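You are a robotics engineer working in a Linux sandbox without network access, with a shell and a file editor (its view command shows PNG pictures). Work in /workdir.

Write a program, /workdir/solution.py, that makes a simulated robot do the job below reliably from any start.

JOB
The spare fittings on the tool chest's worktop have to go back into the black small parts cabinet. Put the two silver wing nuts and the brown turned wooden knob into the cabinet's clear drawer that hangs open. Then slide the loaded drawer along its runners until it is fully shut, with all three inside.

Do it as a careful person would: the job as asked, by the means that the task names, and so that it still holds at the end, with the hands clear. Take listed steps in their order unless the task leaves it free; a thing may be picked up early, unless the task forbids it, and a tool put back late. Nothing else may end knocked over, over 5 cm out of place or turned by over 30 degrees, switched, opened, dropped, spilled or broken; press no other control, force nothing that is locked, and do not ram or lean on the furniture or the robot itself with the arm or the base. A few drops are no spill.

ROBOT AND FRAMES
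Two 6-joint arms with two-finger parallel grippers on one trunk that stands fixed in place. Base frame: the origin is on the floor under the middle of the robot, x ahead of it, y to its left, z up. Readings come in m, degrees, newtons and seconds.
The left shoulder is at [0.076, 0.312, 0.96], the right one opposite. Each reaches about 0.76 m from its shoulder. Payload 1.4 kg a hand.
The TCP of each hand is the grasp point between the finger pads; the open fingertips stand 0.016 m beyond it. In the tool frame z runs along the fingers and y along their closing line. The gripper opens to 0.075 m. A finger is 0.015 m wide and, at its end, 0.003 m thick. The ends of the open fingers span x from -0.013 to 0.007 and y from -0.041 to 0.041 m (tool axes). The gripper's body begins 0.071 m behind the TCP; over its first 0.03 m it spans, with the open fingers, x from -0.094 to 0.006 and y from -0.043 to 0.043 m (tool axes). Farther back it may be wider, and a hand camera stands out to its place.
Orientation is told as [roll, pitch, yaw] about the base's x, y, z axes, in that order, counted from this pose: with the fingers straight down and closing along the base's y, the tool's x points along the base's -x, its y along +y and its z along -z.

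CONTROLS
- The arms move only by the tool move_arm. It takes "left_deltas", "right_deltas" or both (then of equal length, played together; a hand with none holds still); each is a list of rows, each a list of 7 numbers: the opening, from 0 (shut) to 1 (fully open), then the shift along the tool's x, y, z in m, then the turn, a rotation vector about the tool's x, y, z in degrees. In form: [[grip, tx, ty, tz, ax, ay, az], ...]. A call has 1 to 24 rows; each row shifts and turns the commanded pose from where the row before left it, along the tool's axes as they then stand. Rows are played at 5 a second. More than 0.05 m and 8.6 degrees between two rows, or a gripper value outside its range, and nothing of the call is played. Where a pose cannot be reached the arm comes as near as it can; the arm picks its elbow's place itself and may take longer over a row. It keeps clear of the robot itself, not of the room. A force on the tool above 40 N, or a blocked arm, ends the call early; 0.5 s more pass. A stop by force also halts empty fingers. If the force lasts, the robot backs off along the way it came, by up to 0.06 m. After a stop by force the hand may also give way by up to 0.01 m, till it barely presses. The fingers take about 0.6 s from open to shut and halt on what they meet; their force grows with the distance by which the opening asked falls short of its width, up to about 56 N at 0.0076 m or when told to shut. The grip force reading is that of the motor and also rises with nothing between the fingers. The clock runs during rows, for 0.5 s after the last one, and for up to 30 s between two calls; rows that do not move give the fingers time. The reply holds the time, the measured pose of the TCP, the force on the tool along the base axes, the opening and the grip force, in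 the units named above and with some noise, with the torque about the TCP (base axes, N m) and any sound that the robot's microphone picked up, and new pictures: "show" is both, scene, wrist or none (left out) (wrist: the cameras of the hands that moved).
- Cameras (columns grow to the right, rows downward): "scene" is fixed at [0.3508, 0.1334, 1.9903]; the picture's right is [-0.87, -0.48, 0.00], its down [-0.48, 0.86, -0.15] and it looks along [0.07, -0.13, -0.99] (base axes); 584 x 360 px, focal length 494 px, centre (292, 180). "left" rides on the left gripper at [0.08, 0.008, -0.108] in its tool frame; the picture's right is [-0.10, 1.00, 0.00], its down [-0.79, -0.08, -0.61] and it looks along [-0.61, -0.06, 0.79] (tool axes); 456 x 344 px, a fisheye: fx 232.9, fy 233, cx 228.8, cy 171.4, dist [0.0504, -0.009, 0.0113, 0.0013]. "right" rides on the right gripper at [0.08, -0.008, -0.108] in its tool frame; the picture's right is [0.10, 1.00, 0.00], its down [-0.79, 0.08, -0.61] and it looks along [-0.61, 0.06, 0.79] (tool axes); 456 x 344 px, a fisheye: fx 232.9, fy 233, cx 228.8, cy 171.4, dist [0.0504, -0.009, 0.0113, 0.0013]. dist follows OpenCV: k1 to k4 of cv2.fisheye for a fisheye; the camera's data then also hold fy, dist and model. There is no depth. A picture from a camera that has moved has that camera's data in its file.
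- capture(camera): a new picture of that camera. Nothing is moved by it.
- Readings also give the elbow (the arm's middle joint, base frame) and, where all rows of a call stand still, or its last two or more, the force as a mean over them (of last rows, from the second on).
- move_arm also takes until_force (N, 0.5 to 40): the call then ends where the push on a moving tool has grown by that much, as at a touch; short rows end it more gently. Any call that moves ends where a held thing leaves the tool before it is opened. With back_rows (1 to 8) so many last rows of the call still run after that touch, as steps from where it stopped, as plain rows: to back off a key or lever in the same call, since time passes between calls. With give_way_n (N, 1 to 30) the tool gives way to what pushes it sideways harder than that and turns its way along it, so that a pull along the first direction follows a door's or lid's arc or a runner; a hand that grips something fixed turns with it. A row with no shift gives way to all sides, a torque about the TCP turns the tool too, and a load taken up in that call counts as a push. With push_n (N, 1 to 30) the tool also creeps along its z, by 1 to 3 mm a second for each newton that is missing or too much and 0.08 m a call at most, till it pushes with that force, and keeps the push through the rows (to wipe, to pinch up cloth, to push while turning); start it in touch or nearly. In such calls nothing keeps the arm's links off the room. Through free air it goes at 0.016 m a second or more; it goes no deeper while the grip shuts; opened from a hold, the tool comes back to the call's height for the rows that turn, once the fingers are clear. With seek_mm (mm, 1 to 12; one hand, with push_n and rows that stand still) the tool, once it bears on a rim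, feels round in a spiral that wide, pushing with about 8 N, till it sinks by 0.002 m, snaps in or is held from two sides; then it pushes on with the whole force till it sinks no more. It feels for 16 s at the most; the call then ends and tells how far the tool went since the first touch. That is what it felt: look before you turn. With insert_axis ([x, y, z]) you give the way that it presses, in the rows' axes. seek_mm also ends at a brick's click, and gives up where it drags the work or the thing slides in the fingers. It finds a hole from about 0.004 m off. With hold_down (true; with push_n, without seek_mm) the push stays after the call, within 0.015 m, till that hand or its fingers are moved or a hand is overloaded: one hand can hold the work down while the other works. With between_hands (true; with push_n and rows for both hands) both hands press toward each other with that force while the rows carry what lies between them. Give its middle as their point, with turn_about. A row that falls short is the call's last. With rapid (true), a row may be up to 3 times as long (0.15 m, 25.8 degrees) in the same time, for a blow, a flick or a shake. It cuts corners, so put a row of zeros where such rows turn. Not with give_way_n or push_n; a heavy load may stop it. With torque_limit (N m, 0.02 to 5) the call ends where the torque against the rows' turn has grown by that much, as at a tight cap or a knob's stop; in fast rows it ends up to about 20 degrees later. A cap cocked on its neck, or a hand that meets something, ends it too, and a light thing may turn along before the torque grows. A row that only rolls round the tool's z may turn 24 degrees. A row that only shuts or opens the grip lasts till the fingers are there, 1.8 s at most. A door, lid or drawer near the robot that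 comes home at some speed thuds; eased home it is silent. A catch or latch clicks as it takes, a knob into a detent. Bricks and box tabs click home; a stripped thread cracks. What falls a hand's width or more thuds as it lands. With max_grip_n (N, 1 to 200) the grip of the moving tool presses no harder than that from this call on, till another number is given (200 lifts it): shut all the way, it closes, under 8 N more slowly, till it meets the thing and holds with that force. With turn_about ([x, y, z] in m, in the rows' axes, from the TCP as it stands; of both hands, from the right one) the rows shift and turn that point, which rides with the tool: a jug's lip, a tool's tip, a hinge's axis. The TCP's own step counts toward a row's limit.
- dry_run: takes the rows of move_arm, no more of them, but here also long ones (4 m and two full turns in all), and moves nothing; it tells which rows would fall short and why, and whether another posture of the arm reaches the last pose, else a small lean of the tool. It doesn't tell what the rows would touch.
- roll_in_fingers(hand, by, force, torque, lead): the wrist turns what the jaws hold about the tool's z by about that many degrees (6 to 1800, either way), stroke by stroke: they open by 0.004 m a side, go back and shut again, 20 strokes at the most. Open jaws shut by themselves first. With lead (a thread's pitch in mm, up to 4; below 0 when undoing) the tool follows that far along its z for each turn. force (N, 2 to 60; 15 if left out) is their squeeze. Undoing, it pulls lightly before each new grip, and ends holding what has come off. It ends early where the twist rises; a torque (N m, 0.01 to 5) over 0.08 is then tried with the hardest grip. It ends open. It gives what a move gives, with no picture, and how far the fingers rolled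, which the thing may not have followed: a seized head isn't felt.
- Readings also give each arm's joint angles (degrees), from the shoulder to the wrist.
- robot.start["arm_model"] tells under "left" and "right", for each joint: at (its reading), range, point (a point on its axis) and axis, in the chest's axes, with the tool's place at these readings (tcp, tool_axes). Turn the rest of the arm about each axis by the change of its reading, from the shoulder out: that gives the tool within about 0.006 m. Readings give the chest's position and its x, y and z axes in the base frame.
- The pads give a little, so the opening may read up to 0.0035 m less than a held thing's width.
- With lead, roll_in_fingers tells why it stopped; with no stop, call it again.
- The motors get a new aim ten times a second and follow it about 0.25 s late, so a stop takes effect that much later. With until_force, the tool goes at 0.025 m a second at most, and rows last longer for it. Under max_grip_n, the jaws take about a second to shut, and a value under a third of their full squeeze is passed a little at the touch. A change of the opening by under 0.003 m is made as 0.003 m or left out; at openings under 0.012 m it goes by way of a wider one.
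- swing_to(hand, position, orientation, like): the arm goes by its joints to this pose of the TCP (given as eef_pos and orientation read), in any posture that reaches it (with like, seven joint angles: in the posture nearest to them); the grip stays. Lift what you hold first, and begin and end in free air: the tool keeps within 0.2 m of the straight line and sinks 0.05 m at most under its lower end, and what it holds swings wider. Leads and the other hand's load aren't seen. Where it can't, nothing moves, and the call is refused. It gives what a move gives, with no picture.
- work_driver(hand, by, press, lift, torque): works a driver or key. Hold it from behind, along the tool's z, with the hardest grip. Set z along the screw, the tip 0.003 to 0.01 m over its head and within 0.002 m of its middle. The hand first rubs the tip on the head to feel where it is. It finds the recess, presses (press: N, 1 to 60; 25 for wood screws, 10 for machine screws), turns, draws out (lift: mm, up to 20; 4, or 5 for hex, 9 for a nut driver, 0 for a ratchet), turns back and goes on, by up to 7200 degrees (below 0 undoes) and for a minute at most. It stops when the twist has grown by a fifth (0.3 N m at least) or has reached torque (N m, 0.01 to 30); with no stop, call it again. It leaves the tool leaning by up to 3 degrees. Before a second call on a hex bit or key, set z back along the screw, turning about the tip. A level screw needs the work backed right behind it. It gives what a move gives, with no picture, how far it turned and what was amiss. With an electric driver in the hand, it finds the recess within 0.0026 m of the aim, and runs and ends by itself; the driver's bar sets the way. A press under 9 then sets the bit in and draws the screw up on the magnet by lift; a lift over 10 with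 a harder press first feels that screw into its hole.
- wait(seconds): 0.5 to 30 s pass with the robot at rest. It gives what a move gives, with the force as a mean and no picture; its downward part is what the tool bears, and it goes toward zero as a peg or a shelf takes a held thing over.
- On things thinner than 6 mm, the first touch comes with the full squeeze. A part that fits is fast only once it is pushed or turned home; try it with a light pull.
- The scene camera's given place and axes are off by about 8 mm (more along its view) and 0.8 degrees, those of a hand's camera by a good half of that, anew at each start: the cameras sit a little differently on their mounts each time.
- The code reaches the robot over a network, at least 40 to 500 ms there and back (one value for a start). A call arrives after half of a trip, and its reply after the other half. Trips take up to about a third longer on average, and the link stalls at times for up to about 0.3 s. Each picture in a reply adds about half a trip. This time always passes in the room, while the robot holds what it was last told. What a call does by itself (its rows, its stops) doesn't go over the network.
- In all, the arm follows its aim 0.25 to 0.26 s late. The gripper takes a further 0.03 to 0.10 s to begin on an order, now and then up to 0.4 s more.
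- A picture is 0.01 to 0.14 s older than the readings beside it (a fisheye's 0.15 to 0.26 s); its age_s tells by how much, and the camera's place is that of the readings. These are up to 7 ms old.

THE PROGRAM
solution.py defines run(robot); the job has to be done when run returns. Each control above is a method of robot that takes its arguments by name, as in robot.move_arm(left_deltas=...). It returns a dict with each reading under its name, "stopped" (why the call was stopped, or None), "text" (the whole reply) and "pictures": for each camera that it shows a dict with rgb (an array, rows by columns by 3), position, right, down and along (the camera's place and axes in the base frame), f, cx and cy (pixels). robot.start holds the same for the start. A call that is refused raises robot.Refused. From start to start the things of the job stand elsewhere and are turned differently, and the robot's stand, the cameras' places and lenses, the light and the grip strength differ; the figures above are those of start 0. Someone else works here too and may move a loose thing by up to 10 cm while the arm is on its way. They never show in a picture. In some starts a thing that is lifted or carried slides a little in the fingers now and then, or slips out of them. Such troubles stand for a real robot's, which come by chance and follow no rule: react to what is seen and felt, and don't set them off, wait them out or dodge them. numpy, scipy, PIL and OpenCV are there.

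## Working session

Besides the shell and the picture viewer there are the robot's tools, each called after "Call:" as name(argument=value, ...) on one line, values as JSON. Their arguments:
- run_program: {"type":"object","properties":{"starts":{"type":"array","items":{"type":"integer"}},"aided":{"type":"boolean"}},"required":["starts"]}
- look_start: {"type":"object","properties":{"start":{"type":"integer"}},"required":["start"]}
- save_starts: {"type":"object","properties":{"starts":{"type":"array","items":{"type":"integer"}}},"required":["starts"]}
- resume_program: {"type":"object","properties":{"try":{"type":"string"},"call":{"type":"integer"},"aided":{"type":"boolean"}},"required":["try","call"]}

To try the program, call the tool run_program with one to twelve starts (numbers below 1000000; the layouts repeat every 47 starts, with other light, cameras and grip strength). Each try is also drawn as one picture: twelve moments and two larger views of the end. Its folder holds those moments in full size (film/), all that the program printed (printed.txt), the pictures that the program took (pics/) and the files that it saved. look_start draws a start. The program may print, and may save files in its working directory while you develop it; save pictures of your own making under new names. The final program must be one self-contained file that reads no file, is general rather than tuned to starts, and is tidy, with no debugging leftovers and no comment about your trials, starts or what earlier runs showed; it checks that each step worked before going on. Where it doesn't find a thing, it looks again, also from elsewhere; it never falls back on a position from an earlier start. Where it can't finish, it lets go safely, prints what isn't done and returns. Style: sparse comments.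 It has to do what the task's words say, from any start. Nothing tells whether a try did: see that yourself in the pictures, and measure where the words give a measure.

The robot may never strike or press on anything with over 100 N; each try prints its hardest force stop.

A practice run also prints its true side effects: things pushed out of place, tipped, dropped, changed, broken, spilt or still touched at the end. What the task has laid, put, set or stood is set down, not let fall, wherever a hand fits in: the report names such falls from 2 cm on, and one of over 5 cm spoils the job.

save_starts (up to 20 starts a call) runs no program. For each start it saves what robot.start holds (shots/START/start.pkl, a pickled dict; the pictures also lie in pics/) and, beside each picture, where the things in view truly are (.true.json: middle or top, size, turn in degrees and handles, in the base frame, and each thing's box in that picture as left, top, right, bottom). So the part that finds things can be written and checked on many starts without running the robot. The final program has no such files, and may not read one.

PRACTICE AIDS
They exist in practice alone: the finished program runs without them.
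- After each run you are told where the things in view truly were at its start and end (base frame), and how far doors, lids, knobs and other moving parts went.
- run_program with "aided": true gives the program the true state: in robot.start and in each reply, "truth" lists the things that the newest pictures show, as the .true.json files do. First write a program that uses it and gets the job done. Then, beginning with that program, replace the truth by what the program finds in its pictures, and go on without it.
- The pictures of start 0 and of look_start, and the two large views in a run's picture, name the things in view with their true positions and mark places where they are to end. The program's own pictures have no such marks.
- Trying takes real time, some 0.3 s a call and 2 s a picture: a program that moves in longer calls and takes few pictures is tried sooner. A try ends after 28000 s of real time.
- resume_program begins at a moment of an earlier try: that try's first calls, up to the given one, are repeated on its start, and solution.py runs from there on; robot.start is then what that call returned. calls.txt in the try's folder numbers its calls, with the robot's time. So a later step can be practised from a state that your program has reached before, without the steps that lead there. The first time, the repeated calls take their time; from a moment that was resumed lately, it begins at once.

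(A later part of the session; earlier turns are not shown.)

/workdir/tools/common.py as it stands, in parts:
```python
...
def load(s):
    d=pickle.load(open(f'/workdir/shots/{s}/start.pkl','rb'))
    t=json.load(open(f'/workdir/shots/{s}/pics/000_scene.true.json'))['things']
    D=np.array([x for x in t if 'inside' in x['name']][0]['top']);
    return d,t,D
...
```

```bash
cd /workdir && cat src/d_arm.py src/e_hand.py
```

```text
SIDES = {"left": 1, "right": -1}
ARM_BASE, SHOULDER_OUT = np.array([0.06, 0.3, 0.96]), 0.02
UPPER_ARM, FOREARM, WRIST_LINK = 0.264, 0.2523, 0.0739
WRIST_TO_TCP = np.array([0.044, 0, 0.1664])
# Joints here: azimuth, upper arm's rise, elbow's bend, wrist's pitch, yaw and roll, in degrees.
JOINT_LOW = np.array([-140, -28, 18, -74, -85, -115])
JOINT_HIGH = np.array([140, 175, 158, 98, 85, 115])
FULL_GAP = 0.075
# A finger's sections in the tool frame: z, lowest x, thickness.
FINGER = ((0.016, -0.008, 0.003), (0.008, -0.016, 0.005), (0, -0.024, 0.006), (-0.011, -0.037, 0.009),
          (-0.024, -0.056, 0.014), (-0.038, -0.094, 0.021), (-0.05, -0.094, 0.026), (-0.062, -0.094, 0.024))
FINGER_FACE = 0.006


def arm_frames(side, joints):
    """Elbow, wrist, the wrist's centre, its yaw axis, and the tool's place and axes."""
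    azimuth, rise, bend, pitch, yaw, roll = np.moveaxis(np.radians(joints)[..., None], -2, 0)
    out, across = np.cos(azimuth) * X + np.sin(azimuth) * Y, np.cos(azimuth) * Y - np.sin(azimuth) * X

    def way(angle):
        return np.cos(angle) * out + np.sin(angle) * Z

    elbow = ARM_BASE * (1, SIDES[side], 1) + SHOULDER_OUT * out + UPPER_ARM * way(rise)
    wrist = elbow + FOREARM * way(rise - bend)
    slope = rise - bend - pitch
    centre, back = wrist + WRIST_LINK * way(slope), way(slope + np.pi / 2)
    z = np.cos(yaw) * way(slope) + np.sin(yaw) * across
    x = -np.cos(roll) * back - np.sin(roll) * np.cross(z, back)
    axes = np.stack([x, np.cross(z, x), z], -1)
    return elbow, wrist, centre, back, centre + axes @ WRIST_TO_TCP, axes


def joints_for(side, place, axes):
    centre = place - axes @ WRIST_TO_TCP - ARM_BASE * (1, SIDES[side], 1)
    out = unit(centre * (1, 1, 0))
    x, z = axes[..., 0], axes[..., 2]
    slope = np.arctan2(z[..., 2], dot(z, out))
    back = np.cos(slope)[..., None] * Z - np.sin(slope)[..., None] * out
    far = dot(centre, out) - SHOULDER_OUT - WRIST_LINK * np.cos(slope)
    high = centre[..., 2] - WRIST_LINK * np.sin(slope)
    bend = np.arccos(np.clip((far**2 + high**2 - UPPER_ARM**2 - FOREARM**2) / (2 * UPPER_ARM * FOREARM), -1, 1))
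    rise = np.arctan2(high, far) + np.arctan2(FOREARM * np.sin(bend), UPPER_ARM + FOREARM * np.cos(bend))
    return np.degrees(np.stack([np.arctan2(out[..., 1], out[..., 0]), rise, bend, rise - bend - slope,
                                np.arcsin(dot(z, np.cross(Z, out))),
                                np.arctan2(dot(np.cross(x, back), z), -dot(back, x))], -1))


def joint_room(joints):
    """How many degrees the joint nearest to its limit has left."""
    return np.minimum(joints - JOINT_LOW, JOINT_HIGH - joints).min(axis=-1)


def attitude(heading, pitch, lean=0.0):
    """Tool axes: fingers pitched forward from straight down, leant sideways, turned to heading."""
    heading, pitch, lean = (a[..., None] for a in np.broadcast_arrays(heading, pitch, lean))
    return turn(heading * Z) @ turn(lean * X) @ turn(-pitch * Y) @ FINGERS_DOWN


def finger_points(gap, sign):
    return np.array([(x, sign * (gap / 2 + y), z) for z, low, thick in FINGER for y in (0, thick)
                     for x in np.linspace(low, FINGER_FACE, 2 + int((FINGER_FACE - low) / 0.014))])


def body_points():
    return np.array([(x, y, z) for x in np.linspace(-0.094, FINGER_FACE, 7)
                     for y in np.linspace(-0.043, 0.043, 6) for z in (-0.071, -0.09)
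                     if abs(y) > 0.04 or not -0.09 < x < 0])


def arm_spheres(side, joints, gap, load=None):
    """Centres and radii of spheres that cover the hand, its load and the forearm."""
    elbow, wrist, centre, back, place, axes = arm_frames(side, joints)
    shell = np.vstack([finger_points(gap, 1), finger_points(gap, -1), body_points()])
    balls = [(-0.044, 0, z, 0.031) for z in (-0.105, -0.13, -0.155, -0.18)]
    balls += [(x, 0, -0.118, 0.006) for x in np.arange(-0.01, 0.07, 0.013)]
    balls += [(0.086, 0.008 * SIDES[side], -0.117, 0.019)] + ([load] if load is not None else [])
    balls = np.vstack([np.column_stack([shell, np.zeros(len(shell))]), balls])
    links = [centre + 0.04 * back, centre + 0.065 * back] + [wrist + s * (elbow - wrist) for s in np.linspace(0, 1, 6)]
    points = np.concatenate([place[..., None, :] + balls[:, :3] @ np.swapaxes(axes, -1, -2), np.stack(links, -2)], -2)
    return points, np.concatenate([balls[:, 3], np.full(len(links), 0.04)])


def finger_outline(gap):
    """The edges by which the fingers stand out against the background in their own camera."""
    inner = ((4.8, 0.4, 16.8), (-6.7, 0.5, 16.8), (-24, 1.2, 0), (-40, 2.8, -15))
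    outer = ((4.8, 3.0, 16.8), (4.8, 7.9, -10.1), (4.8, 14.1, -25), (4.8, 20.4, -40))
    tip = ((4.8, 0.7, 16.8), (4.8, 2.4, 16.8))
    lines = []
    for sign in (1, -1):
        for path, side in ((inner, -sign * Y), (outer, sign * Y), (tip, Z), (tip, Z), (tip, Z)):
            path = (np.array(path) / 1000 + gap / 2 * Y) * (1, sign, 1)
            lines += [(a, b, side, 0) for a, b in zip(path, path[1:])]
    return Edges(lines, 0.002)


class Hand:
    """One arm. Its poses are true ones: the readings corrected by what its camera sees."""

    def __init__(self, robot, side):
        self.robot, self.side = robot, side
        self.opening = 1.0
        self.load = None
        self.mount = None
        self.error = np.zeros(6)
        self.sighted = None
        self.take(robot.start)
        self.aim = self.read

    def take(self, reply):
        angles = reply[f"{self.side}_orientation"]
        self.read = (np.array(reply[f"{self.side}_eef_pos"]),
                     Rotation.from_euler("xyz", angles, degrees=True).as_matrix() @ FINGERS_DOWN)
        self.gap = reply[f"{self.side}_finger_gap"]
        self.force = np.array(reply[f"{self.side}_force"])
        return reply

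    def arm_plane(self, place, axes):
        return turn(joints_for(self.side, place, axes)[0] * Z)

    def error_at(self, place, axes):
        return (self.error.reshape(2, 3) @ self.arm_plane(place, axes).T).ravel()

    @property
    def pose(self):
        error = self.error_at(*self.read)
        return self.read[0] + error[:3], turn(error[3:]) @ self.read[1]

    @property
    def joints(self):
        return joints_for(self.side, *self.pose)

    def as_read(self, place, axes):
        error = self.error_at(place, axes)
        return place - error[:3], turn(-error[3:]) @ axes

    def play(self, aims, **options):
        """Plays poses as the motors count them. False if a force stopped the arm."""
        for first in range(0, len(aims), 24):
            rows = []
            for place, axes in aims[first:first + 24]:
                shift, twist = (place - self.aim[0]) @ self.aim[1], turn_of(self.aim[1].T @ axes)
                rows.append([self.opening, *shift.tolist(), *twist.tolist()])
                self.aim = place, axes
            reply = self.take(self.robot.move_arm(**{f"{self.side}_deltas": rows}, **options))
            if reply["stopped"]:
                self.aim = self.read
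                return False
        return True

    def follow(self, path, step, **options):
        """Moves along path(share), easing in and out, by at most step per row."""
        shares = np.linspace(0, 1, 25)
        places, axes = (np.array(part) for part in zip(*map(path, shares)))
        twists = turn_of(axes[1:] @ np.swapaxes(axes[:-1], 1, 2))
        rows = np.cumsum([0, *np.maximum(norm(np.diff(places, axis=0)) / step, norm(twists) / 5.5) + 1e-6])
        count = int(1.25 * rows[-1]) + 2
        even = np.arange(1, count + 1) / count
        eased = even - np.sin(2 * np.pi * even) / (8 * np.pi)
        place, axes = self.as_read(*path(0))
        lead, twist = self.aim[0] - place, turn_of(self.aim[1] @ axes.T)
        aims = []
        for done, share in zip(even, np.interp(eased * rows[-1], rows, shares)):
            place, axes = self.as_read(*path(share))
            aims.append((place + (1 - done) * lead, turn((1 - done) * twist) @ axes))
        return self.play(aims + aims[-1:], **options)

    def line(self, place, axes=None, step=0.015, **options):
        start, start_axes = self.pose
        twist = np.zeros(3) if axes is None else turn_of(axes @ start_axes.T)
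        return self.follow(lambda s: (start + s * (place - start), turn(s * twist) @ start_axes), step, **options)

    def swing(self, joints, step=0.035):
        start = self.joints
        return self.follow(lambda s: arm_frames(self.side, start + s * (joints - start))[4:], step)

    def settle(self, place, axes, within=0.0015, tries=4):
        """Leads the aim beyond the goal until sag and friction are made up for."""
        place, axes = self.as_read(place, axes)
        for _ in range(tries):
            if norm(place - self.read[0]) < within:
                return True
            lead = self.aim[0] - self.read[0]
            lead *= min(1, 0.022 / norm(lead))
            twist = np.clip(turn_of(self.aim[1] @ self.read[1].T), -2, 2)
            aim = place + lead, turn(twist) @ axes
            if joint_room(joints_for(self.side, *aim)) < -2.5 or not self.play([aim, aim]):
                break
        return norm(place - self.read[0]) < within

    def open_to(self, gap, rows=3):
        self.opening = float(np.clip(gap / FULL_GAP, 0, 1))
        self.play([self.aim] * rows)

    def look(self, furniture):
        """A picture from this hand, placed by the furniture's edges, which also corrects the pose."""
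        view = View(self.take(self.robot.capture(camera=self.side))["pictures"][self.side])
        place, axes = self.read
        if self.mount is None:
            view.place, view.axes = (view.place - place) @ axes, axes.T @ view.axes
            change, agree = align(view, finger_outline(self.gap), view.place, [0.004] * 3 + [0.4] * 3)
            view = view.moved(change, view.place)
            if agree.mean() > 0.6:
                self.mount = view.place, view.axes
        else:
            view.place, view.axes = self.mount
        for points in (finger_points(self.gap, 1), finger_points(self.gap, -1), self.shell()):
            outline = cv2.convexHull(np.rint(view.pixels(points)).astype(np.int32))
            view.hidden = cv2.fillConvexPoly(view.hidden.astype(np.uint8), outline, 1) > 0
        view.place, view.axes = place + axes @ view.place, axes @ view.axes
        guess = self.error_at(place, axes)
        if self.sighted is None:
            spread = [0.012] * 3 + [2.8] * 3
        else:
            near = norm(place - self.sighted[0]) < 0.08 and norm(turn_of(axes @ self.sighted[1].T)) < 15
            spread = [0.002] * 3 + [0.6] * 3 if near else [0.004] * 3 + [1.5] * 3
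        edges = furniture.edges(view)
        change, agree = align(view, edges, place, spread, guess)
        shown = view.shows(view.moved(change, place).pixels(edges.points))
        self.sure = agree.sum() >= max(25, 0.35 * shown.sum())
        if self.sure:
            self.error = (change.reshape(2, 3) @ self.arm_plane(place, axes)).ravel()
            self.sighted = self.read
        return view.moved(self.error_at(place, axes), place)

    def shell(self):
        half = max(0.045, self.gap / 2 + 0.022)
        return np.vstack([box_corners((-0.09, -half, -0.09), (FINGER_FACE, half, -0.055)),
                          box_corners((-0.07, -0.03, -0.13), (-0.02, 0.03, -0.09))])
```

```bash
cd /workdir && cat src/f_plan.py dev/job_aided.py tools/fake2.py tools/common.py
```

```text
PAD = np.array([-0.002, 0, 0.010])
TRUNK = (-0.2, -0.42, 0), (0.12, 0.42, 0.915)
RIGHT_BOUND = -0.42


class Part:
    """A loose thing: its kind, the middle of its body, and the heading of its long axis."""

    def __init__(self, kind, place, heading=0.0, upright=True, score=0.0):
        self.kind, self.place, self.heading = kind, np.array(place, float), heading
        self.upright, self.score = upright, score

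    def grips(self):
        """Ways to hold it: point, headings of the hand, opening, lowest fingertip, width, cost."""
        x, y = self.place[:2]
        if self.kind == "knob":
            around = np.arange(0, 360, 12.0)
            if self.upright:
                return [((x, y, TOP + 0.033), around, 0.038, 0.0275, 0.015, 0.0),
                        ((x, y, TOP + 0.012), around, 0.062, 0.003, 0.04, 0.8)]
            return [((x, y, TOP + 0.016), self.heading + np.array([-12, 0, 12, 168, 180, 192]), 0.062, 0.004, 0.04, 0.0)]
        across = np.array([-24, -12, 0, 12, 24, 156, 168, 180, 192, 204])
        along = np.array([78, 90, 102, 258, 270, 282])
        return [((x, y, TOP + 0.005), self.heading + across, 0.034, 0.002, 0.012, 0.0),
                ((x, y, TOP + 0.014), self.heading + along, 0.058, 0.003, 0.038, 3.0)]


class Grasp:
    def __init__(self, side, axes, place, gap, width, part, cost):
        self.side, self.axes, self.gap, self.width, self.cost = side, axes, gap, width, cost
        self.offset, self.heading = place - part.place, part.heading

    def place(self, part, back=0.0):
        return part.place + self.offset + back * way_out(self.axes)


def way_out(axes):
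    return unit(Z - axes[..., 2])


class Space:
    """What the arms have to keep clear of."""

    def __init__(self, furniture):
        self.furniture = furniture
        self.things = []

    def clearance(self, points, radii, but=None, hollow=False):
        local = self.furniture.local(points)
        gaps = [box_distance(local, *box) for box in self.furniture.boxes(hollow)]
        gaps += [box_distance(points, *TRUNK), points[..., 1] - RIGHT_BOUND]
        for thing in self.things:
            if thing is not but:
                tall = 0.04 if thing.kind == "knob" else 0.019
                half = {"knob": (0.018, 0.018), "nut": (0.018, 0.006), "other": (0.032, 0.012)}[thing.kind]
                local = (points - (*thing.place[:2], TOP)) @ turn(thing.heading * Z)
                gaps.append(box_distance(local, (-half[0], -half[1], 0), (*half, tall)))
        return (np.min(gaps, axis=0) - radii).min(axis=-1)

    def room(self, hand, joints):
        """The clearance of the arm and its load from everything, the worktop included."""
        points, radii = arm_spheres(hand.side, joints, max(hand.gap, hand.opening * FULL_GAP), hand.load)
        room = np.minimum(self.clearance(points, radii), (points[..., 2] - radii).min(axis=-1) - TOP)
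        if hand.load is not None:
            x, y, _ = np.moveaxis(self.furniture.local(arm_frames(hand.side, joints)[4]), -1, 0)
            room = np.minimum(room, 0.02 + np.min([x - NEAR, y - RIGHT, LEFT - y], axis=0))
        return room

    def route(self, hand, goal):
        """Joint positions by way of which the hand gets to the goal, or None."""
        start = hand.joints
        ends = self.room(hand, np.array([start, goal])) - 0.003

        def clear(*stops):
            path = np.vstack([np.linspace(a, b, 3 + int(np.abs(b - a).max() / 5)) for a, b in zip(stops, stops[1:])])
            places = arm_frames(hand.side, path)[4]
            need = np.minimum(ends[0] + 0.2 * norm(places - places[0]), ends[1] + 0.2 * norm(places - places[-1]))
            return np.all(self.room(hand, path) >= np.minimum(need, 0.03))

        if clear(start, goal):
            return [goal]
        rng = np.random.default_rng(0)
        for shares in ([0.5], [0.1, 0.9]):
            shares = np.clip(shares + rng.normal(0, 0.2, (400, len(shares))), 0, 1)[..., None]
            stops = start + shares * (goal - start) + rng.normal((0, 15, 15, -8, 0, 0), (6, 14, 16, 14, 8, 10), (*shares.shape[:2], 6))
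            stops = stops[np.all((joint_room(stops) > 3) & (self.room(hand, stops) > 0.03), axis=1)]
            for via in sorted(stops, key=lambda s: norm(np.diff([start, *s, goal], axis=0) * (2, 2, 1, 1, 0.6, 0.4)).sum())[:80]:
                if clear(start, *via, goal):
                    return [*via, goal]
        return None

    def grasp(self, part, sides):
        """The best grasp on a part, or None."""
        best = None
        for side, (point, headings, gap, floor, width, base) in itertools.product(sides, part.grips()):
            heading, pitch, lean = (a.ravel() for a in np.meshgrid(headings, np.arange(-18, 43, 6.0), np.arange(-30, 31, 7.5)))
            axes = attitude(heading, pitch, lean)
            places = point - axes @ PAD
            tips = box_corners((-0.008, -gap / 2 - 0.003, 0.016), (FINGER_FACE, gap / 2 + 0.003, 0.016))
            places[:, 2] = np.maximum(places[:, 2], TOP + floor - (axes[:, 2] @ tips.T).min(axis=1))
            joints = np.stack([joints_for(side, places + back * way_out(axes), axes) for back in (0, 0.02, 0.045)], 1)
            slack = joint_room(joints).min(axis=1)
            skew = np.abs((heading - part.heading + 45) % 90 - 45) * (part.kind == "nut" or not part.upright)
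            cost = (base + (lean / 12) ** 2 + (skew / 18) ** 2 + (np.maximum(np.abs(pitch - 8) - 12, 0) / 22) ** 2
                    + (np.maximum(14 - slack, 0) / 10) ** 2 + (joints[:, 0, 4] / 70) ** 2 + (joints[:, 0, 5] / 160) ** 2
                    + (joints[:, 0, 0] / 70) ** 2)
            order = [i for i in np.argsort(cost) if slack[i] > 3]
            for first in range(0, len(order), 40):
                rows = order[first:first + 40]
                if best is not None and cost[rows[0]] > best.cost:
                    break
                points, radii = arm_spheres(side, joints[rows], gap)
                room = self.clearance(points, radii, but=part).min(axis=1)
                above = np.where(norm(points[:, 0] - point) > 0.05, points[:, 0, :, 2] - radii - TOP, 1).min(axis=1)
                total = cost[rows] + (np.maximum(0.018 - room, 0) / 0.006) ** 2 + (np.maximum(0.016 - above, 0) / 0.004) ** 2
                k = total.argmin()
                if best is None or total[k] < best.cost:
                    best = Grasp(side, axes[rows[k]], places[rows[k]], gap, width, part, total[k])
                    best.room = room[k]
        return best

    def release(self, hand, gap):
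        """The lowest pose that has the load inside the drawer, and a pose above it, or None."""
        furniture = self.furniture
        low, high = furniture.drawer()
        depth, across, height, pitch, swing = (a.ravel() for a in np.meshgrid(
            (0.04, 0.05, 0.06), (-0.02, -0.01, 0, 0.01, 0.02), np.arange(-0.05, 0.011, 0.005),
            np.arange(42, 85, 2.0), (0, 8, 16)))
        places = furniture.world(np.column_stack([low[0] + depth, furniture.column + across, high[2] + height]))
        out = places - ARM_BASE * (1, SIDES[hand.side], 1)
        axes = attitude(np.degrees(np.arctan2(out[:, 1], out[:, 0])) + SIDES[hand.side] * swing, pitch)
        joints = joints_for(hand.side, places, axes)
        loads = furniture.local(places + axes @ hand.load[:3])
        inside = np.minimum(loads[:, 0] - low[0], DRAWER_HALF - np.abs(loads[:, 1] - furniture.column))
        cost = loads[:, 2] + 0.3 * np.abs(across)
        order = [i for i in np.argsort(cost) if joint_room(joints[i]) > 8 and inside[i] > hand.load[3] + 0.018]
        for first in range(0, len(order), 60):
            rows = order[first:first + 60]
            room = self.clearance(*arm_spheres(hand.side, joints[rows], gap), hollow=True)
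            for i in np.array(rows)[room > 0.009]:
                for more in np.arange(0, 25, 2.0):
                    tilted = turn(-more * axes[i][:, 1]) @ axes[i]
                    place = places[i].copy()
                    place[2] = TOP + high[2] + 0.028 + hand.load[3] - (tilted @ hand.load[:3])[2]
                    above = joints_for(hand.side, place, tilted)
                    if joint_room(above) > 8:
                        return joints[i], above
        return None

    def push(self, side):
        """Poses that take the shut fingertips from before the open drawer to its shut place."""
        furniture, best = self.furniture, None
        shut = Furniture(*furniture.origin[:2], turn_of(furniture.axes)[2])
        shut.column, shut.out = furniture.column, 0.0
        for across, pitch, heading in itertools.product((-0.03, 0, 0.03), (78, 82, 86, 90), np.arange(-30, 31, 5.0)):
            axes = furniture.axes @ attitude(heading, pitch)
            tip = np.array([0, furniture.column + SIDES[side] * across, ROWS[0] + LIP_HEIGHT + 0.032])
            place = furniture.world(tip) - 0.016 * axes[:, 2]
            ends = place - np.outer((-0.006, furniture.out + 0.04), furniture.axes[:, 0])
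            joints = joints_for(side, ends, np.array([axes, axes]))
            points, radii = arm_spheres(side, joints_for(side, place, axes), 0.0)
            behind = norm(points - place) > 0.03
            room = Space(shut).clearance(points[behind], radii[behind])
            cost = (np.maximum(22 - joint_room(joints).min(), 0) / 6) ** 2 + (heading / 20) ** 2 + (np.maximum(0.016 - room, 0) / 0.004) ** 2
            if joint_room(joints).min() > 3 and (best is None or cost < best[0]):
                best = cost, place, axes
        return best


import pickle
np.set_printoptions(precision=4,suppress=True,linewidth=200)
LOG=[]
def truth_parts(T):
    out=[]
    for t in T:
        if t['name']=='wing nut': out.append(Part('nut',(*t['centre'][:2],TOP+0.005),t['yaw']))
        elif 'knob' in t['name']: out.append(Part('knob',(*t['centre'][:2],TOP+0.012)))
        elif t['name']=='eraser': out.append(Part('other',t['centre'],t['yaw']))
    return out
class Spy:
    def __init__(s,robot): s.robot=robot;s.start=robot.start;s.tag=''
    def __getattr__(s,n):
        def f(**k):
            r=getattr(s.robot,n)(**k);s.last=r;LOG.append((s.tag,n,k,dict(r)))
            if r['stopped']: print('STOPPED',r['stopped'])
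            return r
        return f
def park_joints(side):
    return joints_for(side,np.array([0.22,0.45,1.05]),attitude(45,12)) if side=='left' else joints_for(side,np.array([0.28,-0.3,1.03]),attitude(0,12))
def run(robot):
    robot=Spy(robot)
    try: work(robot)
    finally: pickle.dump(LOG,open('log.pkl','wb'))
def work(robot):
    T=robot.start['truth'];D=[t for t in T if 'inside' in t['name']][0]['top']
    F=Furniture(D[0]+0.051,D[1]+0.129,0);F.column=COLUMNS[0];S=Space(F);S.things=truth_parts(T)
    H={s:Hand(robot,s) for s in SIDES}
    def say(tag,h,goal=None):
        print(f"{robot.last['time_s']:6.1f} {tag:8s} {h.side[0]} p",h.pose[0],'miss',None if goal is None else np.round((h.pose[0]-goal)*1000,1),'lead',np.round((h.aim[0]-h.read[0])*1000,1),'err',np.round(h.error[:3]*1000,1),np.round(h.error[3:],1),'gap',h.gap,'F',h.force)
    def go(h,q):
        r=S.route(h,q);assert r is not None
        for k in r: h.swing(k)
    def look(h,tag):
        robot.tag=tag;v=h.look(F);robot.tag='';return v
    for h in H.values():
        p,R=h.pose
        if p[2]<1: h.line(np.array([min(p[0],0.33),p[1],0.99]),attitude(0,12),step=0.03)
        h.swing(park_joints(h.side))
    robot.tag='scene';robot.capture(camera='scene');robot.tag=''
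    for h in H.values():
        sg=SIDES[h.side]
        go(h,joints_for(h.side,F.world((-0.3,sg*0.13,0.2)),attitude(-sg*20,38)));look(h,'survey');say('survey',h);go(h,park_joints(h.side))
    while True:
        todo=[(S.grasp(p,SIDES),p) for p in S.things if p.kind!='other']
        if not todo: break
        g,part=min(todo,key=lambda t:t[0].cost);h=H[g.side];print(part.kind,part.place,part.heading,'cost',g.cost,'room',g.room,'w',g.width,joints_for(h.side,g.place(part),g.axes))
        if g.room<0.003: S.things.remove(part);continue
        h.opening=g.gap/FULL_GAP
        back=max(b for b in (0.045,0.06,0.075,0.09) if joint_room(joints_for(h.side,g.place(part,b),g.axes))>3)
        go(h,joints_for(h.side,g.place(part,back),g.axes));look(h,'pre '+part.kind);say('pre',h,g.place(part,back))
        h.line(g.place(part,0.024),g.axes);h.settle(g.place(part,0.024),g.axes,0.003,2);look(h,'near '+part.kind);say('near',h,g.place(part,0.024))
        h.line(g.place(part),g.axes,step=0.008);say('at',h,g.place(part));h.settle(g.place(part),g.axes);look(h,'at '+part.kind);say('at',h,g.place(part))
        h.open_to(0,5);say('shut',h,g.place(part))
        h.load=(*((part.place+0.004*Z-g.place(part))@g.axes),0.021);S.things.remove(part)
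        h.line(g.place(part,back));look(h,'lift '+part.kind);say('lift',h)
        rel,above=S.release(h,g.width+0.018)
        go(h,above);look(h,'over '+part.kind);say('over',h,arm_frames(h.side,above)[4])
        h.swing(rel,0.012);say('in',h,arm_frames(h.side,rel)[4]);h.settle(*arm_frames(h.side,rel)[4:],0.003,2);look(h,'in '+part.kind);say('in',h,arm_frames(h.side,rel)[4])
        h.open_to(g.width+0.018,4);h.load=None;look(h,'let '+part.kind)
        h.swing(above,0.02);say('out',h,arm_frames(h.side,above)[4])
        go(h,park_joints(h.side));robot.tag='scene';robot.capture(camera='scene');robot.tag=''
    (c,place,axes),side=min(((S.push(s),s) for s in SIDES if S.push(s)),key=lambda t:t[0][0]);h=H[side];h.opening=0.
    print('push',c,place,joints_for(side,place,axes))
    x=F.axes[:,0]
    go(h,joints_for(side,place-(F.out+0.035)*x,axes));look(h,'front');say('front',h)
    h.line(place-0.02*x,axes,step=0.01);say('push',h,place);look(h,'push');say('push',h,place)
    for k in range(12):
        h.play([(h.aim[0]+0.0015*x,h.aim[1]),(h.aim[0]+0.003*x,h.aim[1])],until_force=25);say('push',h,place)
        if h.force[0]<-22: break
    look(h,'home');F.out=0
    h.line(place-0.05*x+0.01*Z,axes);say('back',h)
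    go(h,joints_for(side,place-0.16*x+0.02*Z,turn(20*axes[:,1])@axes));look(h,'check')
    go(h,park_joints(side));robot.tag='scene';robot.capture(camera='scene')
import sys,pickle,json,os,time
sys.path.insert(0,'/workdir')
import numpy as np
import solution as S
from scipy.spatial.transform import Rotation
class Fake:
    Refused=RuntimeError
    def __init__(s,n):
        s.start=pickle.load(open(f'/workdir/shots/{n}/start.pkl','rb'));s.start['truth']=json.load(open(f'/workdir/shots/{n}/pics/000_scene.true.json'))['things']
        s.r=dict(s.start);s.t=0
    def move_arm(s,**k):
        for side in ('left','right'):
            if side+'_deltas' in k:
                p=np.array(s.r[side+'_eef_pos']);R=Rotation.from_euler('xyz',s.r[side+'_orientation'],degrees=True).as_matrix()@S.FINGERS_DOWN
                for row in k[side+'_deltas']:
                    assert np.linalg.norm(row[1:4])<0.05 and np.linalg.norm(row[4:])<8.6,row
                    p=p+R@row[1:4];R=R@S.turn(row[4:]);s.t+=0.2
                    assert S.joint_room(S.joints_for(side,p,R))>-3,(p,S.joints_for(side,p,R))
                s.r[side+'_eef_pos']=p;s.r[side+'_orientation']=Rotation.from_matrix(R@S.FINGERS_DOWN).as_euler('xyz',degrees=True);s.r[side+'_finger_gap']=row[0]*0.075
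        s.t+=0.7;s.r['time_s']=s.t
        return dict(s.r,pictures={})
    def capture(s,**k): return dict(s.r,pictures={})
S.Hand.look=lambda s,F:None
os.chdir('/tmp')
for n in sys.argv[1:]:
    t=time.time();f=Fake(int(n));S.run(f);print('DONE',n,f.t,time.time()-t)
import pickle,json,numpy as np,cv2
np.set_printoptions(precision=4,suppress=True,linewidth=200)
def load(s):
    d=pickle.load(open(f'/workdir/shots/{s}/start.pkl','rb'))
    t=json.load(open(f'/workdir/shots/{s}/pics/000_scene.true.json'))['things']
    D=np.array([x for x in t if 'inside' in x['name']][0]['top']);
    return d,t,D
def proj(c,P):
    P=np.asarray(P,float)-c['position']
    x,y,z=P@c['right'],P@c['down'],P@c['along']
    if c.get('model')=='fisheye':
        r=np.hypot(x,y);t=np.arctan2(r,z);k=c['dist']
        td=t*(1+k[0]*t**2+k[1]*t**4+k[2]*t**6+k[3]*t**8)/np.maximum(r,1e-9)
        return np.stack([c['cx']+c['f']*x*td,c['cy']+c['fy']*y*td],-1)
    return np.stack([c['cx']+c['f']*x/z,c['cy']+c['f']*y/z],-1)
def warp(c,P):
    uv=(proj(c,P)-0.5).astype(np.float32)
    im=cv2.remap(c['rgb'],uv[...,0],uv[...,1],cv2.INTER_CUBIC)
    h,w=c['rgb'].shape[:2]
    ok=(uv[...,0]>0)&(uv[...,0]<w-1)&(uv[...,1]>0)&(uv[...,1]<h-1)
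    return im,ok
```

```bash
cd /workdir && sed -i 's/(78, 82, 86, 90)/(78, 82, 86)/' src/f_plan.py && sed -i 's/S.joint_room(S.joints_for(side,p,R))>-3/S.joint_room(S.joints_for(side,p,R))>-4/' tools/fake2.py && cat src/[a-f]_*.py dev/job_aided.py > solution.py && timeout 500 python3 tools/fake2.py 17 3 5 2>&1 | grep -E "DONE|Error|assert" ; python3 - <<'E'
import sys
sys.path.insert(0,'tools')
from common import *
for s in range(47):
    d,t,D=load(s)
    print(s,D[:2],[(x['name'][:4],np.round(x['centre'][:2],3).tolist()) for x in t if x['name'] in('wing nut','eraser') or 'knob' in x['name']], d['left_eef_pos'],d['right_eef_pos'])
E
```

```text
DONE 17 159.89999999999975 5.696487903594971
DONE 3 154.3 3.6760127544403076
DONE 5 158.29999999999984 5.347349643707275
0 [ 0.667 -0.009] [('wing', [0.471, 0.19]), ('wing', [0.357, 0.074]), ('turn', [0.562, 0.149]), ('eras', [0.359, 0.3])] [0.2368, 0.4637, 1.0346] [0.3987, -0.3011, 0.8837]
1 [ 0.717 -0.009] [('wing', [0.399, 0.164]), ('wing', [0.387, 0.0]), ('turn', [0.577, -0.07]), ('eras', [0.45, 0.263])] [0.3062, 0.2998, 0.8846] [0.3978, -0.2996, 0.8843]
2 [ 0.717 -0.009] [('wing', [0.516, 0.061]), ('wing', [0.527, 0.111]), ('turn', [0.531, -0.02]), ('eras', [0.418, 0.3])] [0.307, 0.3001, 0.8849] [0.3974, -0.2974, 0.8845]
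3 [ 0.717 -0.009] [('wing', [0.597, 0.238]), ('wing', [0.449, 0.215]), ('turn', [0.476, 0.035])] [0.3062, 0.3004, 0.8849] [0.3977, -0.2997, 0.8841]
4 [0.717 0.041] [('wing', [0.488, 0.128]), ('wing', [0.572, 0.007]), ('turn', [0.49, 0.038]), ('eras', [0.508, 0.35])] [0.3069, 0.3022, 0.8844] [0.3972, -0.2995, 0.8839]
5 [ 0.667 -0.009] [('wing', [0.528, 0.147]), ('wing', [0.456, 0.0]), ('turn', [0.445, 0.113]), ('eras', [0.334, 0.3])] [0.2365, 0.4626, 1.0342] [0.3982, -0.2988, 0.8842]
6 [0.667 0.041] [('wing', [0.581, 0.053]), ('wing', [0.43, 0.084]), ('turn', [0.551, -0.091]), ('eras', [0.4, 0.223])] [0.2372, 0.4624, 1.0346] [0.3985, -0.3006, 0.8845]
7 [ 0.667 -0.009] [('wing', [0.464, -0.032]), ('wing', [0.411, -0.056]), ('turn', [0.574, -0.126]), ('eras', [0.4, 0.101])] [0.2374, 0.4616, 1.034] [0.3993, -0.2969, 0.8847]
8 [ 0.717 -0.009] [('wing', [0.386, 0.139]), ('wing', [0.444, 0.063]), ('turn', [0.603, -0.05]), ('eras', [0.45, 0.232])] [0.3052, 0.2994, 0.8846] [0.3974, -0.2989, 0.8847]
9 [ 0.717 -0.009] [('wing', [0.566, 0.09]), ('wing', [0.459, 0.04]), ('turn', [0.466, -0.056]), ('eras', [0.45, 0.158])] [0.3061, 0.3015, 0.885] [0.3978, -0.2998, 0.8846]
10 [0.667 0.041] [('wing', [0.544, 0.079]), ('wing', [0.39, 0.087]), ('turn', [0.525, -0.04]), ('eras', [0.4, 0.175])] [0.2364, 0.4635, 1.0344] [0.3963, -0.2995, 0.8848]
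11 [ 0.717 -0.009] [('wing', [0.57, 0.042]), ('wing', [0.455, -0.103]), ('turn', [0.688, -0.132]), ('eras', [0.45, 0.125])] [0.3061, 0.2991, 0.8853] [0.3994, -0.2999, 0.8848]
12 [ 0.717 -0.009] [('wing', [0.65, 0.251]), ('wing', [0.541, -0.064]), ('turn', [0.606, 0.127]), ('eras', [0.503, 0.3])] [0.3085, 0.2997, 0.885] [0.3982, -0.2967, 0.8847]
13 [ 0.717 -0.009] [('wing', [0.451, 0.096]), ('wing', [0.542, 0.19]), ('turn', [0.504, -0.01]), ('eras', [0.45, 0.337])] [0.3065, 0.3, 0.8849] [0.3941, -0.2999, 0.8849]
14 [ 0.717 -0.009] [('wing', [0.408, 0.267]), ('wing', [0.521, 0.25]), ('turn', [0.585, 0.11]), ('eras', [0.45, 0.345])] [0.288, 0.5707, 0.8882] [0.397, -0.3024, 0.8843]
15 [ 0.717 -0.009] [('wing', [0.566, 0.172]), ('wing', [0.432, -0.023]), ('turn', [0.512, -0.055]), ('eras', [0.384, 0.3])] [0.3089, 0.3026, 0.8863] [0.3985, -0.2998, 0.8848]
16 [ 0.717 -0.009] [('wing', [0.578, 0.042]), ('wing', [0.403, -0.019]), ('turn', [0.454, -0.155]), ('eras', [0.45, 0.146])] [0.3055, 0.2979, 0.8848] [0.3978, -0.2979, 0.8844]
17 [0.667 0.041] [('wing', [0.553, 0.211]), ('wing', [0.465, 0.096]), ('turn', [0.626, 0.135]), ('eras', [0.468, 0.35])] [0.2376, 0.4615, 1.0335] [0.3975, -0.3013, 0.8842]
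18 [ 0.667 -0.009] [('wing', [0.47, 0.381]), ('wing', [0.545, 0.199]), ('turn', [0.619, 0.194]), ('eras', [0.4, 0.387])] [0.2378, 0.4616, 1.0344] [0.3971, -0.2993, 0.8844]
19 [ 0.717 -0.009] [('wing', [0.415, 0.155]), ('wing', [0.563, 0.008]), ('turn', [0.595, 0.092]), ('eras', [0.506, 0.3])] [0.3064, 0.3017, 0.8853] [0.3987, -0.3008, 0.8842]
20 [ 0.717 -0.009] [('wing', [0.465, -0.018]), ('wing', [0.538, 0.06]), ('turn', [0.419, -0.127]), ('eras', [0.45, 0.167])] [0.3934, 0.3014, 0.8895] [0.3964, -0.2995, 0.8842]
21 [ 0.717 -0.009] [('wing', [0.606, 0.105]), ('wing', [0.433, 0.098]), ('turn', [0.562, 0.02]), ('eras', [0.45, 0.227])] [0.3062, 0.3012, 0.8849] [0.3981, -0.2988, 0.8842]
22 [ 0.717 -0.009] [('wing', [0.505, 0.216]), ('wing', [0.367, 0.123]), ('turn', [0.559, -0.05]), ('eras', [0.419, 0.3])] [0.306, 0.3, 0.8847] [0.3985, -0.3015, 0.8844]
23 [ 0.717 -0.009] [('wing', [0.361, 0.242]), ('wing', [0.449, 0.227]), ('turn', [0.536, 0.022]), ('eras', [0.45, 0.394])] [0.3059, 0.3015, 0.8852] [0.3978, -0.2989, 0.8844]
24 [0.717 0.041] [('wing', [0.509, 0.309]), ('wing', [0.397, 0.099]), ('turn', [0.582, 0.229]), ('eras', [0.45, 0.381])] [0.3057, 0.2999, 0.8839] [0.3993, -0.3, 0.8841]
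25 [ 0.717 -0.009] [('wing', [0.606, 0.158]), ('wing', [0.471, 0.207]), ('turn', [0.416, -0.032]), ('eras', [0.407, 0.3])] [0.3073, 0.2988, 0.8849] [0.3988, -0.2972, 0.8845]
26 [ 0.717 -0.009] [('wing', [0.445, 0.133]), ('wing', [0.492, -0.071]), ('turn', [0.641, 0.134]), ('eras', [0.486, 0.3])] [0.307, 0.2989, 0.8846] [0.3967, -0.2988, 0.8845]
27 [ 0.717 -0.009] [('wing', [0.596, 0.129]), ('wing', [0.478, 0.093]), ('turn', [0.525, -0.06]), ('eras', [0.45, 0.239])] [0.3066, 0.3026, 0.8845] [0.3967, -0.2979, 0.8842]
28 [ 0.667 -0.009] [('wing', [0.376, -0.08]), ('wing', [0.443, 0.077]), ('turn', [0.466, -0.133]), ('eras', [0.4, 0.195])] [0.2394, 0.4634, 1.0356] [0.3976, -0.298, 0.8847]
29 [ 0.717 -0.009] [('wing', [0.601, -0.043]), ('wing', [0.448, -0.037]), ('turn', [0.546, -0.01]), ('eras', [0.45, 0.126])] [0.3068, 0.3008, 0.8845] [0.3955, -0.3021, 0.8842]
30 [0.667 0.041] [('wing', [0.486, 0.056]), ('wing', [0.465, 0.167]), ('turn', [0.522, 0.128]), ('eras', [0.447, 0.35])] [0.2367, 0.4621, 1.0346] [0.3939, -0.3003, 0.8846]
31 [0.667 0.041] [('wing', [0.51, -0.07]), ('wing', [0.414, -0.087]), ('turn', [0.527, 0.054]), ('eras', [0.4, 0.178])] [0.2378, 0.4607, 1.0337] [0.3938, -0.2999, 0.8846]
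32 [ 0.667 -0.009] [('wing', [0.329, 0.236]), ('wing', [0.331, 0.135]), ('turn', [0.436, 0.027]), ('eras', [0.4, 0.351])] [0.2373, 0.4636, 1.0346] [0.3959, -0.2994, 0.8845]
33 [ 0.717 -0.009] [('wing', [0.399, -0.021]), ('wing', [0.579, 0.036]), ('turn', [0.502, -0.159]), ('eras', [0.45, 0.171])] [0.3069, 0.2993, 0.885] [0.3939, -0.2973, 0.8847]
34 [0.717 0.041] [('wing', [0.483, 0.18]), ('wing', [0.527, 0.124]), ('turn', [0.565, 0.035]), ('eras', [0.45, 0.278])] [0.3054, 0.3, 0.8854] [0.3992, -0.2989, 0.885]
35 [ 0.717 -0.009] [('wing', [0.524, 0.228]), ('wing', [0.428, 0.181]), ('turn', [0.61, 0.019]), ('eras', [0.45, 0.377])] [0.3028, 0.3009, 0.8882] [0.3963, -0.298, 0.8843]
36 [ 0.667 -0.009] [('wing', [0.548, 0.183]), ('wing', [0.386, 0.042]), ('turn', [0.46, 0.006]), ('eras', [0.4, 0.235])] [0.237, 0.463, 1.0339] [0.3967, -0.3009, 0.8845]
37 [ 0.717 -0.009] [('wing', [0.542, 0.144]), ('wing', [0.456, 0.09]), ('turn', [0.637, 0.19]), ('eras', [0.45, 0.342])] [0.3064, 0.3, 0.8849] [0.3982, -0.2975, 0.8841]
38 [ 0.667 -0.009] [('wing', [0.41, 0.233]), ('wing', [0.491, 0.092]), ('turn', [0.558, 0.195]), ('eras', [0.4, 0.396])] [0.2367, 0.463, 1.0345] [0.3976, -0.3, 0.8846]
39 [ 0.717 -0.009] [('wing', [0.513, 0.15]), ('wing', [0.453, 0.044]), ('turn', [0.557, 0.003]), ('eras', [0.45, 0.184])] [0.3067, 0.298, 0.8847] [0.3971, -0.2992, 0.8843]
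40 [ 0.717 -0.009] [('wing', [0.377, -0.021]), ('wing', [0.471, 0.119]), ('turn', [0.587, 0.084]), ('eras', [0.45, 0.21])] [0.3082, 0.3004, 0.8848] [0.3977, -0.2986, 0.8843]
41 [0.717 0.041] [('wing', [0.383, 0.243]), ('wing', [0.423, 0.296]), ('turn', [0.597, 0.302]), ('eras', [0.45, 0.424])] [0.3945, 0.3021, 0.8894] [0.3978, -0.2997, 0.8848]
42 [ 0.717 -0.009] [('wing', [0.628, 0.039]), ('wing', [0.566, -0.038]), ('turn', [0.417, -0.152]), ('eras', [0.45, 0.139])] [0.3072, 0.2997, 0.8856] [0.398, -0.2985, 0.8845]
43 [ 0.717 -0.009] [('wing', [0.548, 0.059]), ('wing', [0.447, -0.087]), ('turn', [0.664, -0.116]), ('eras', [0.45, 0.121])] [0.3065, 0.2987, 0.8846] [0.3974, -0.3003, 0.8844]
44 [ 0.717 -0.009] [('wing', [0.587, -0.013]), ('wing', [0.478, -0.08]), ('turn', [0.598, 0.084]), ('eras', [0.45, 0.234])] [0.3071, 0.3, 0.8855] [0.3978, -0.3001, 0.8845]
45 [ 0.717 -0.009] [('wing', [0.439, 0.126]), ('wing', [0.385, 0.084]), ('turn', [0.472, 0.042]), ('eras', [0.45, 0.264])] [0.3059, 0.3014, 0.885] [0.3985, -0.3002, 0.8843]
46 [ 0.717 -0.009] [('wing', [0.377, 0.065]), ('wing', [0.474, -0.037]), ('turn', [0.578, -0.081]), ('eras', [0.45, 0.137])] [0.3931, 0.303, 0.8903] [0.3942, -0.3002, 0.8846]
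```

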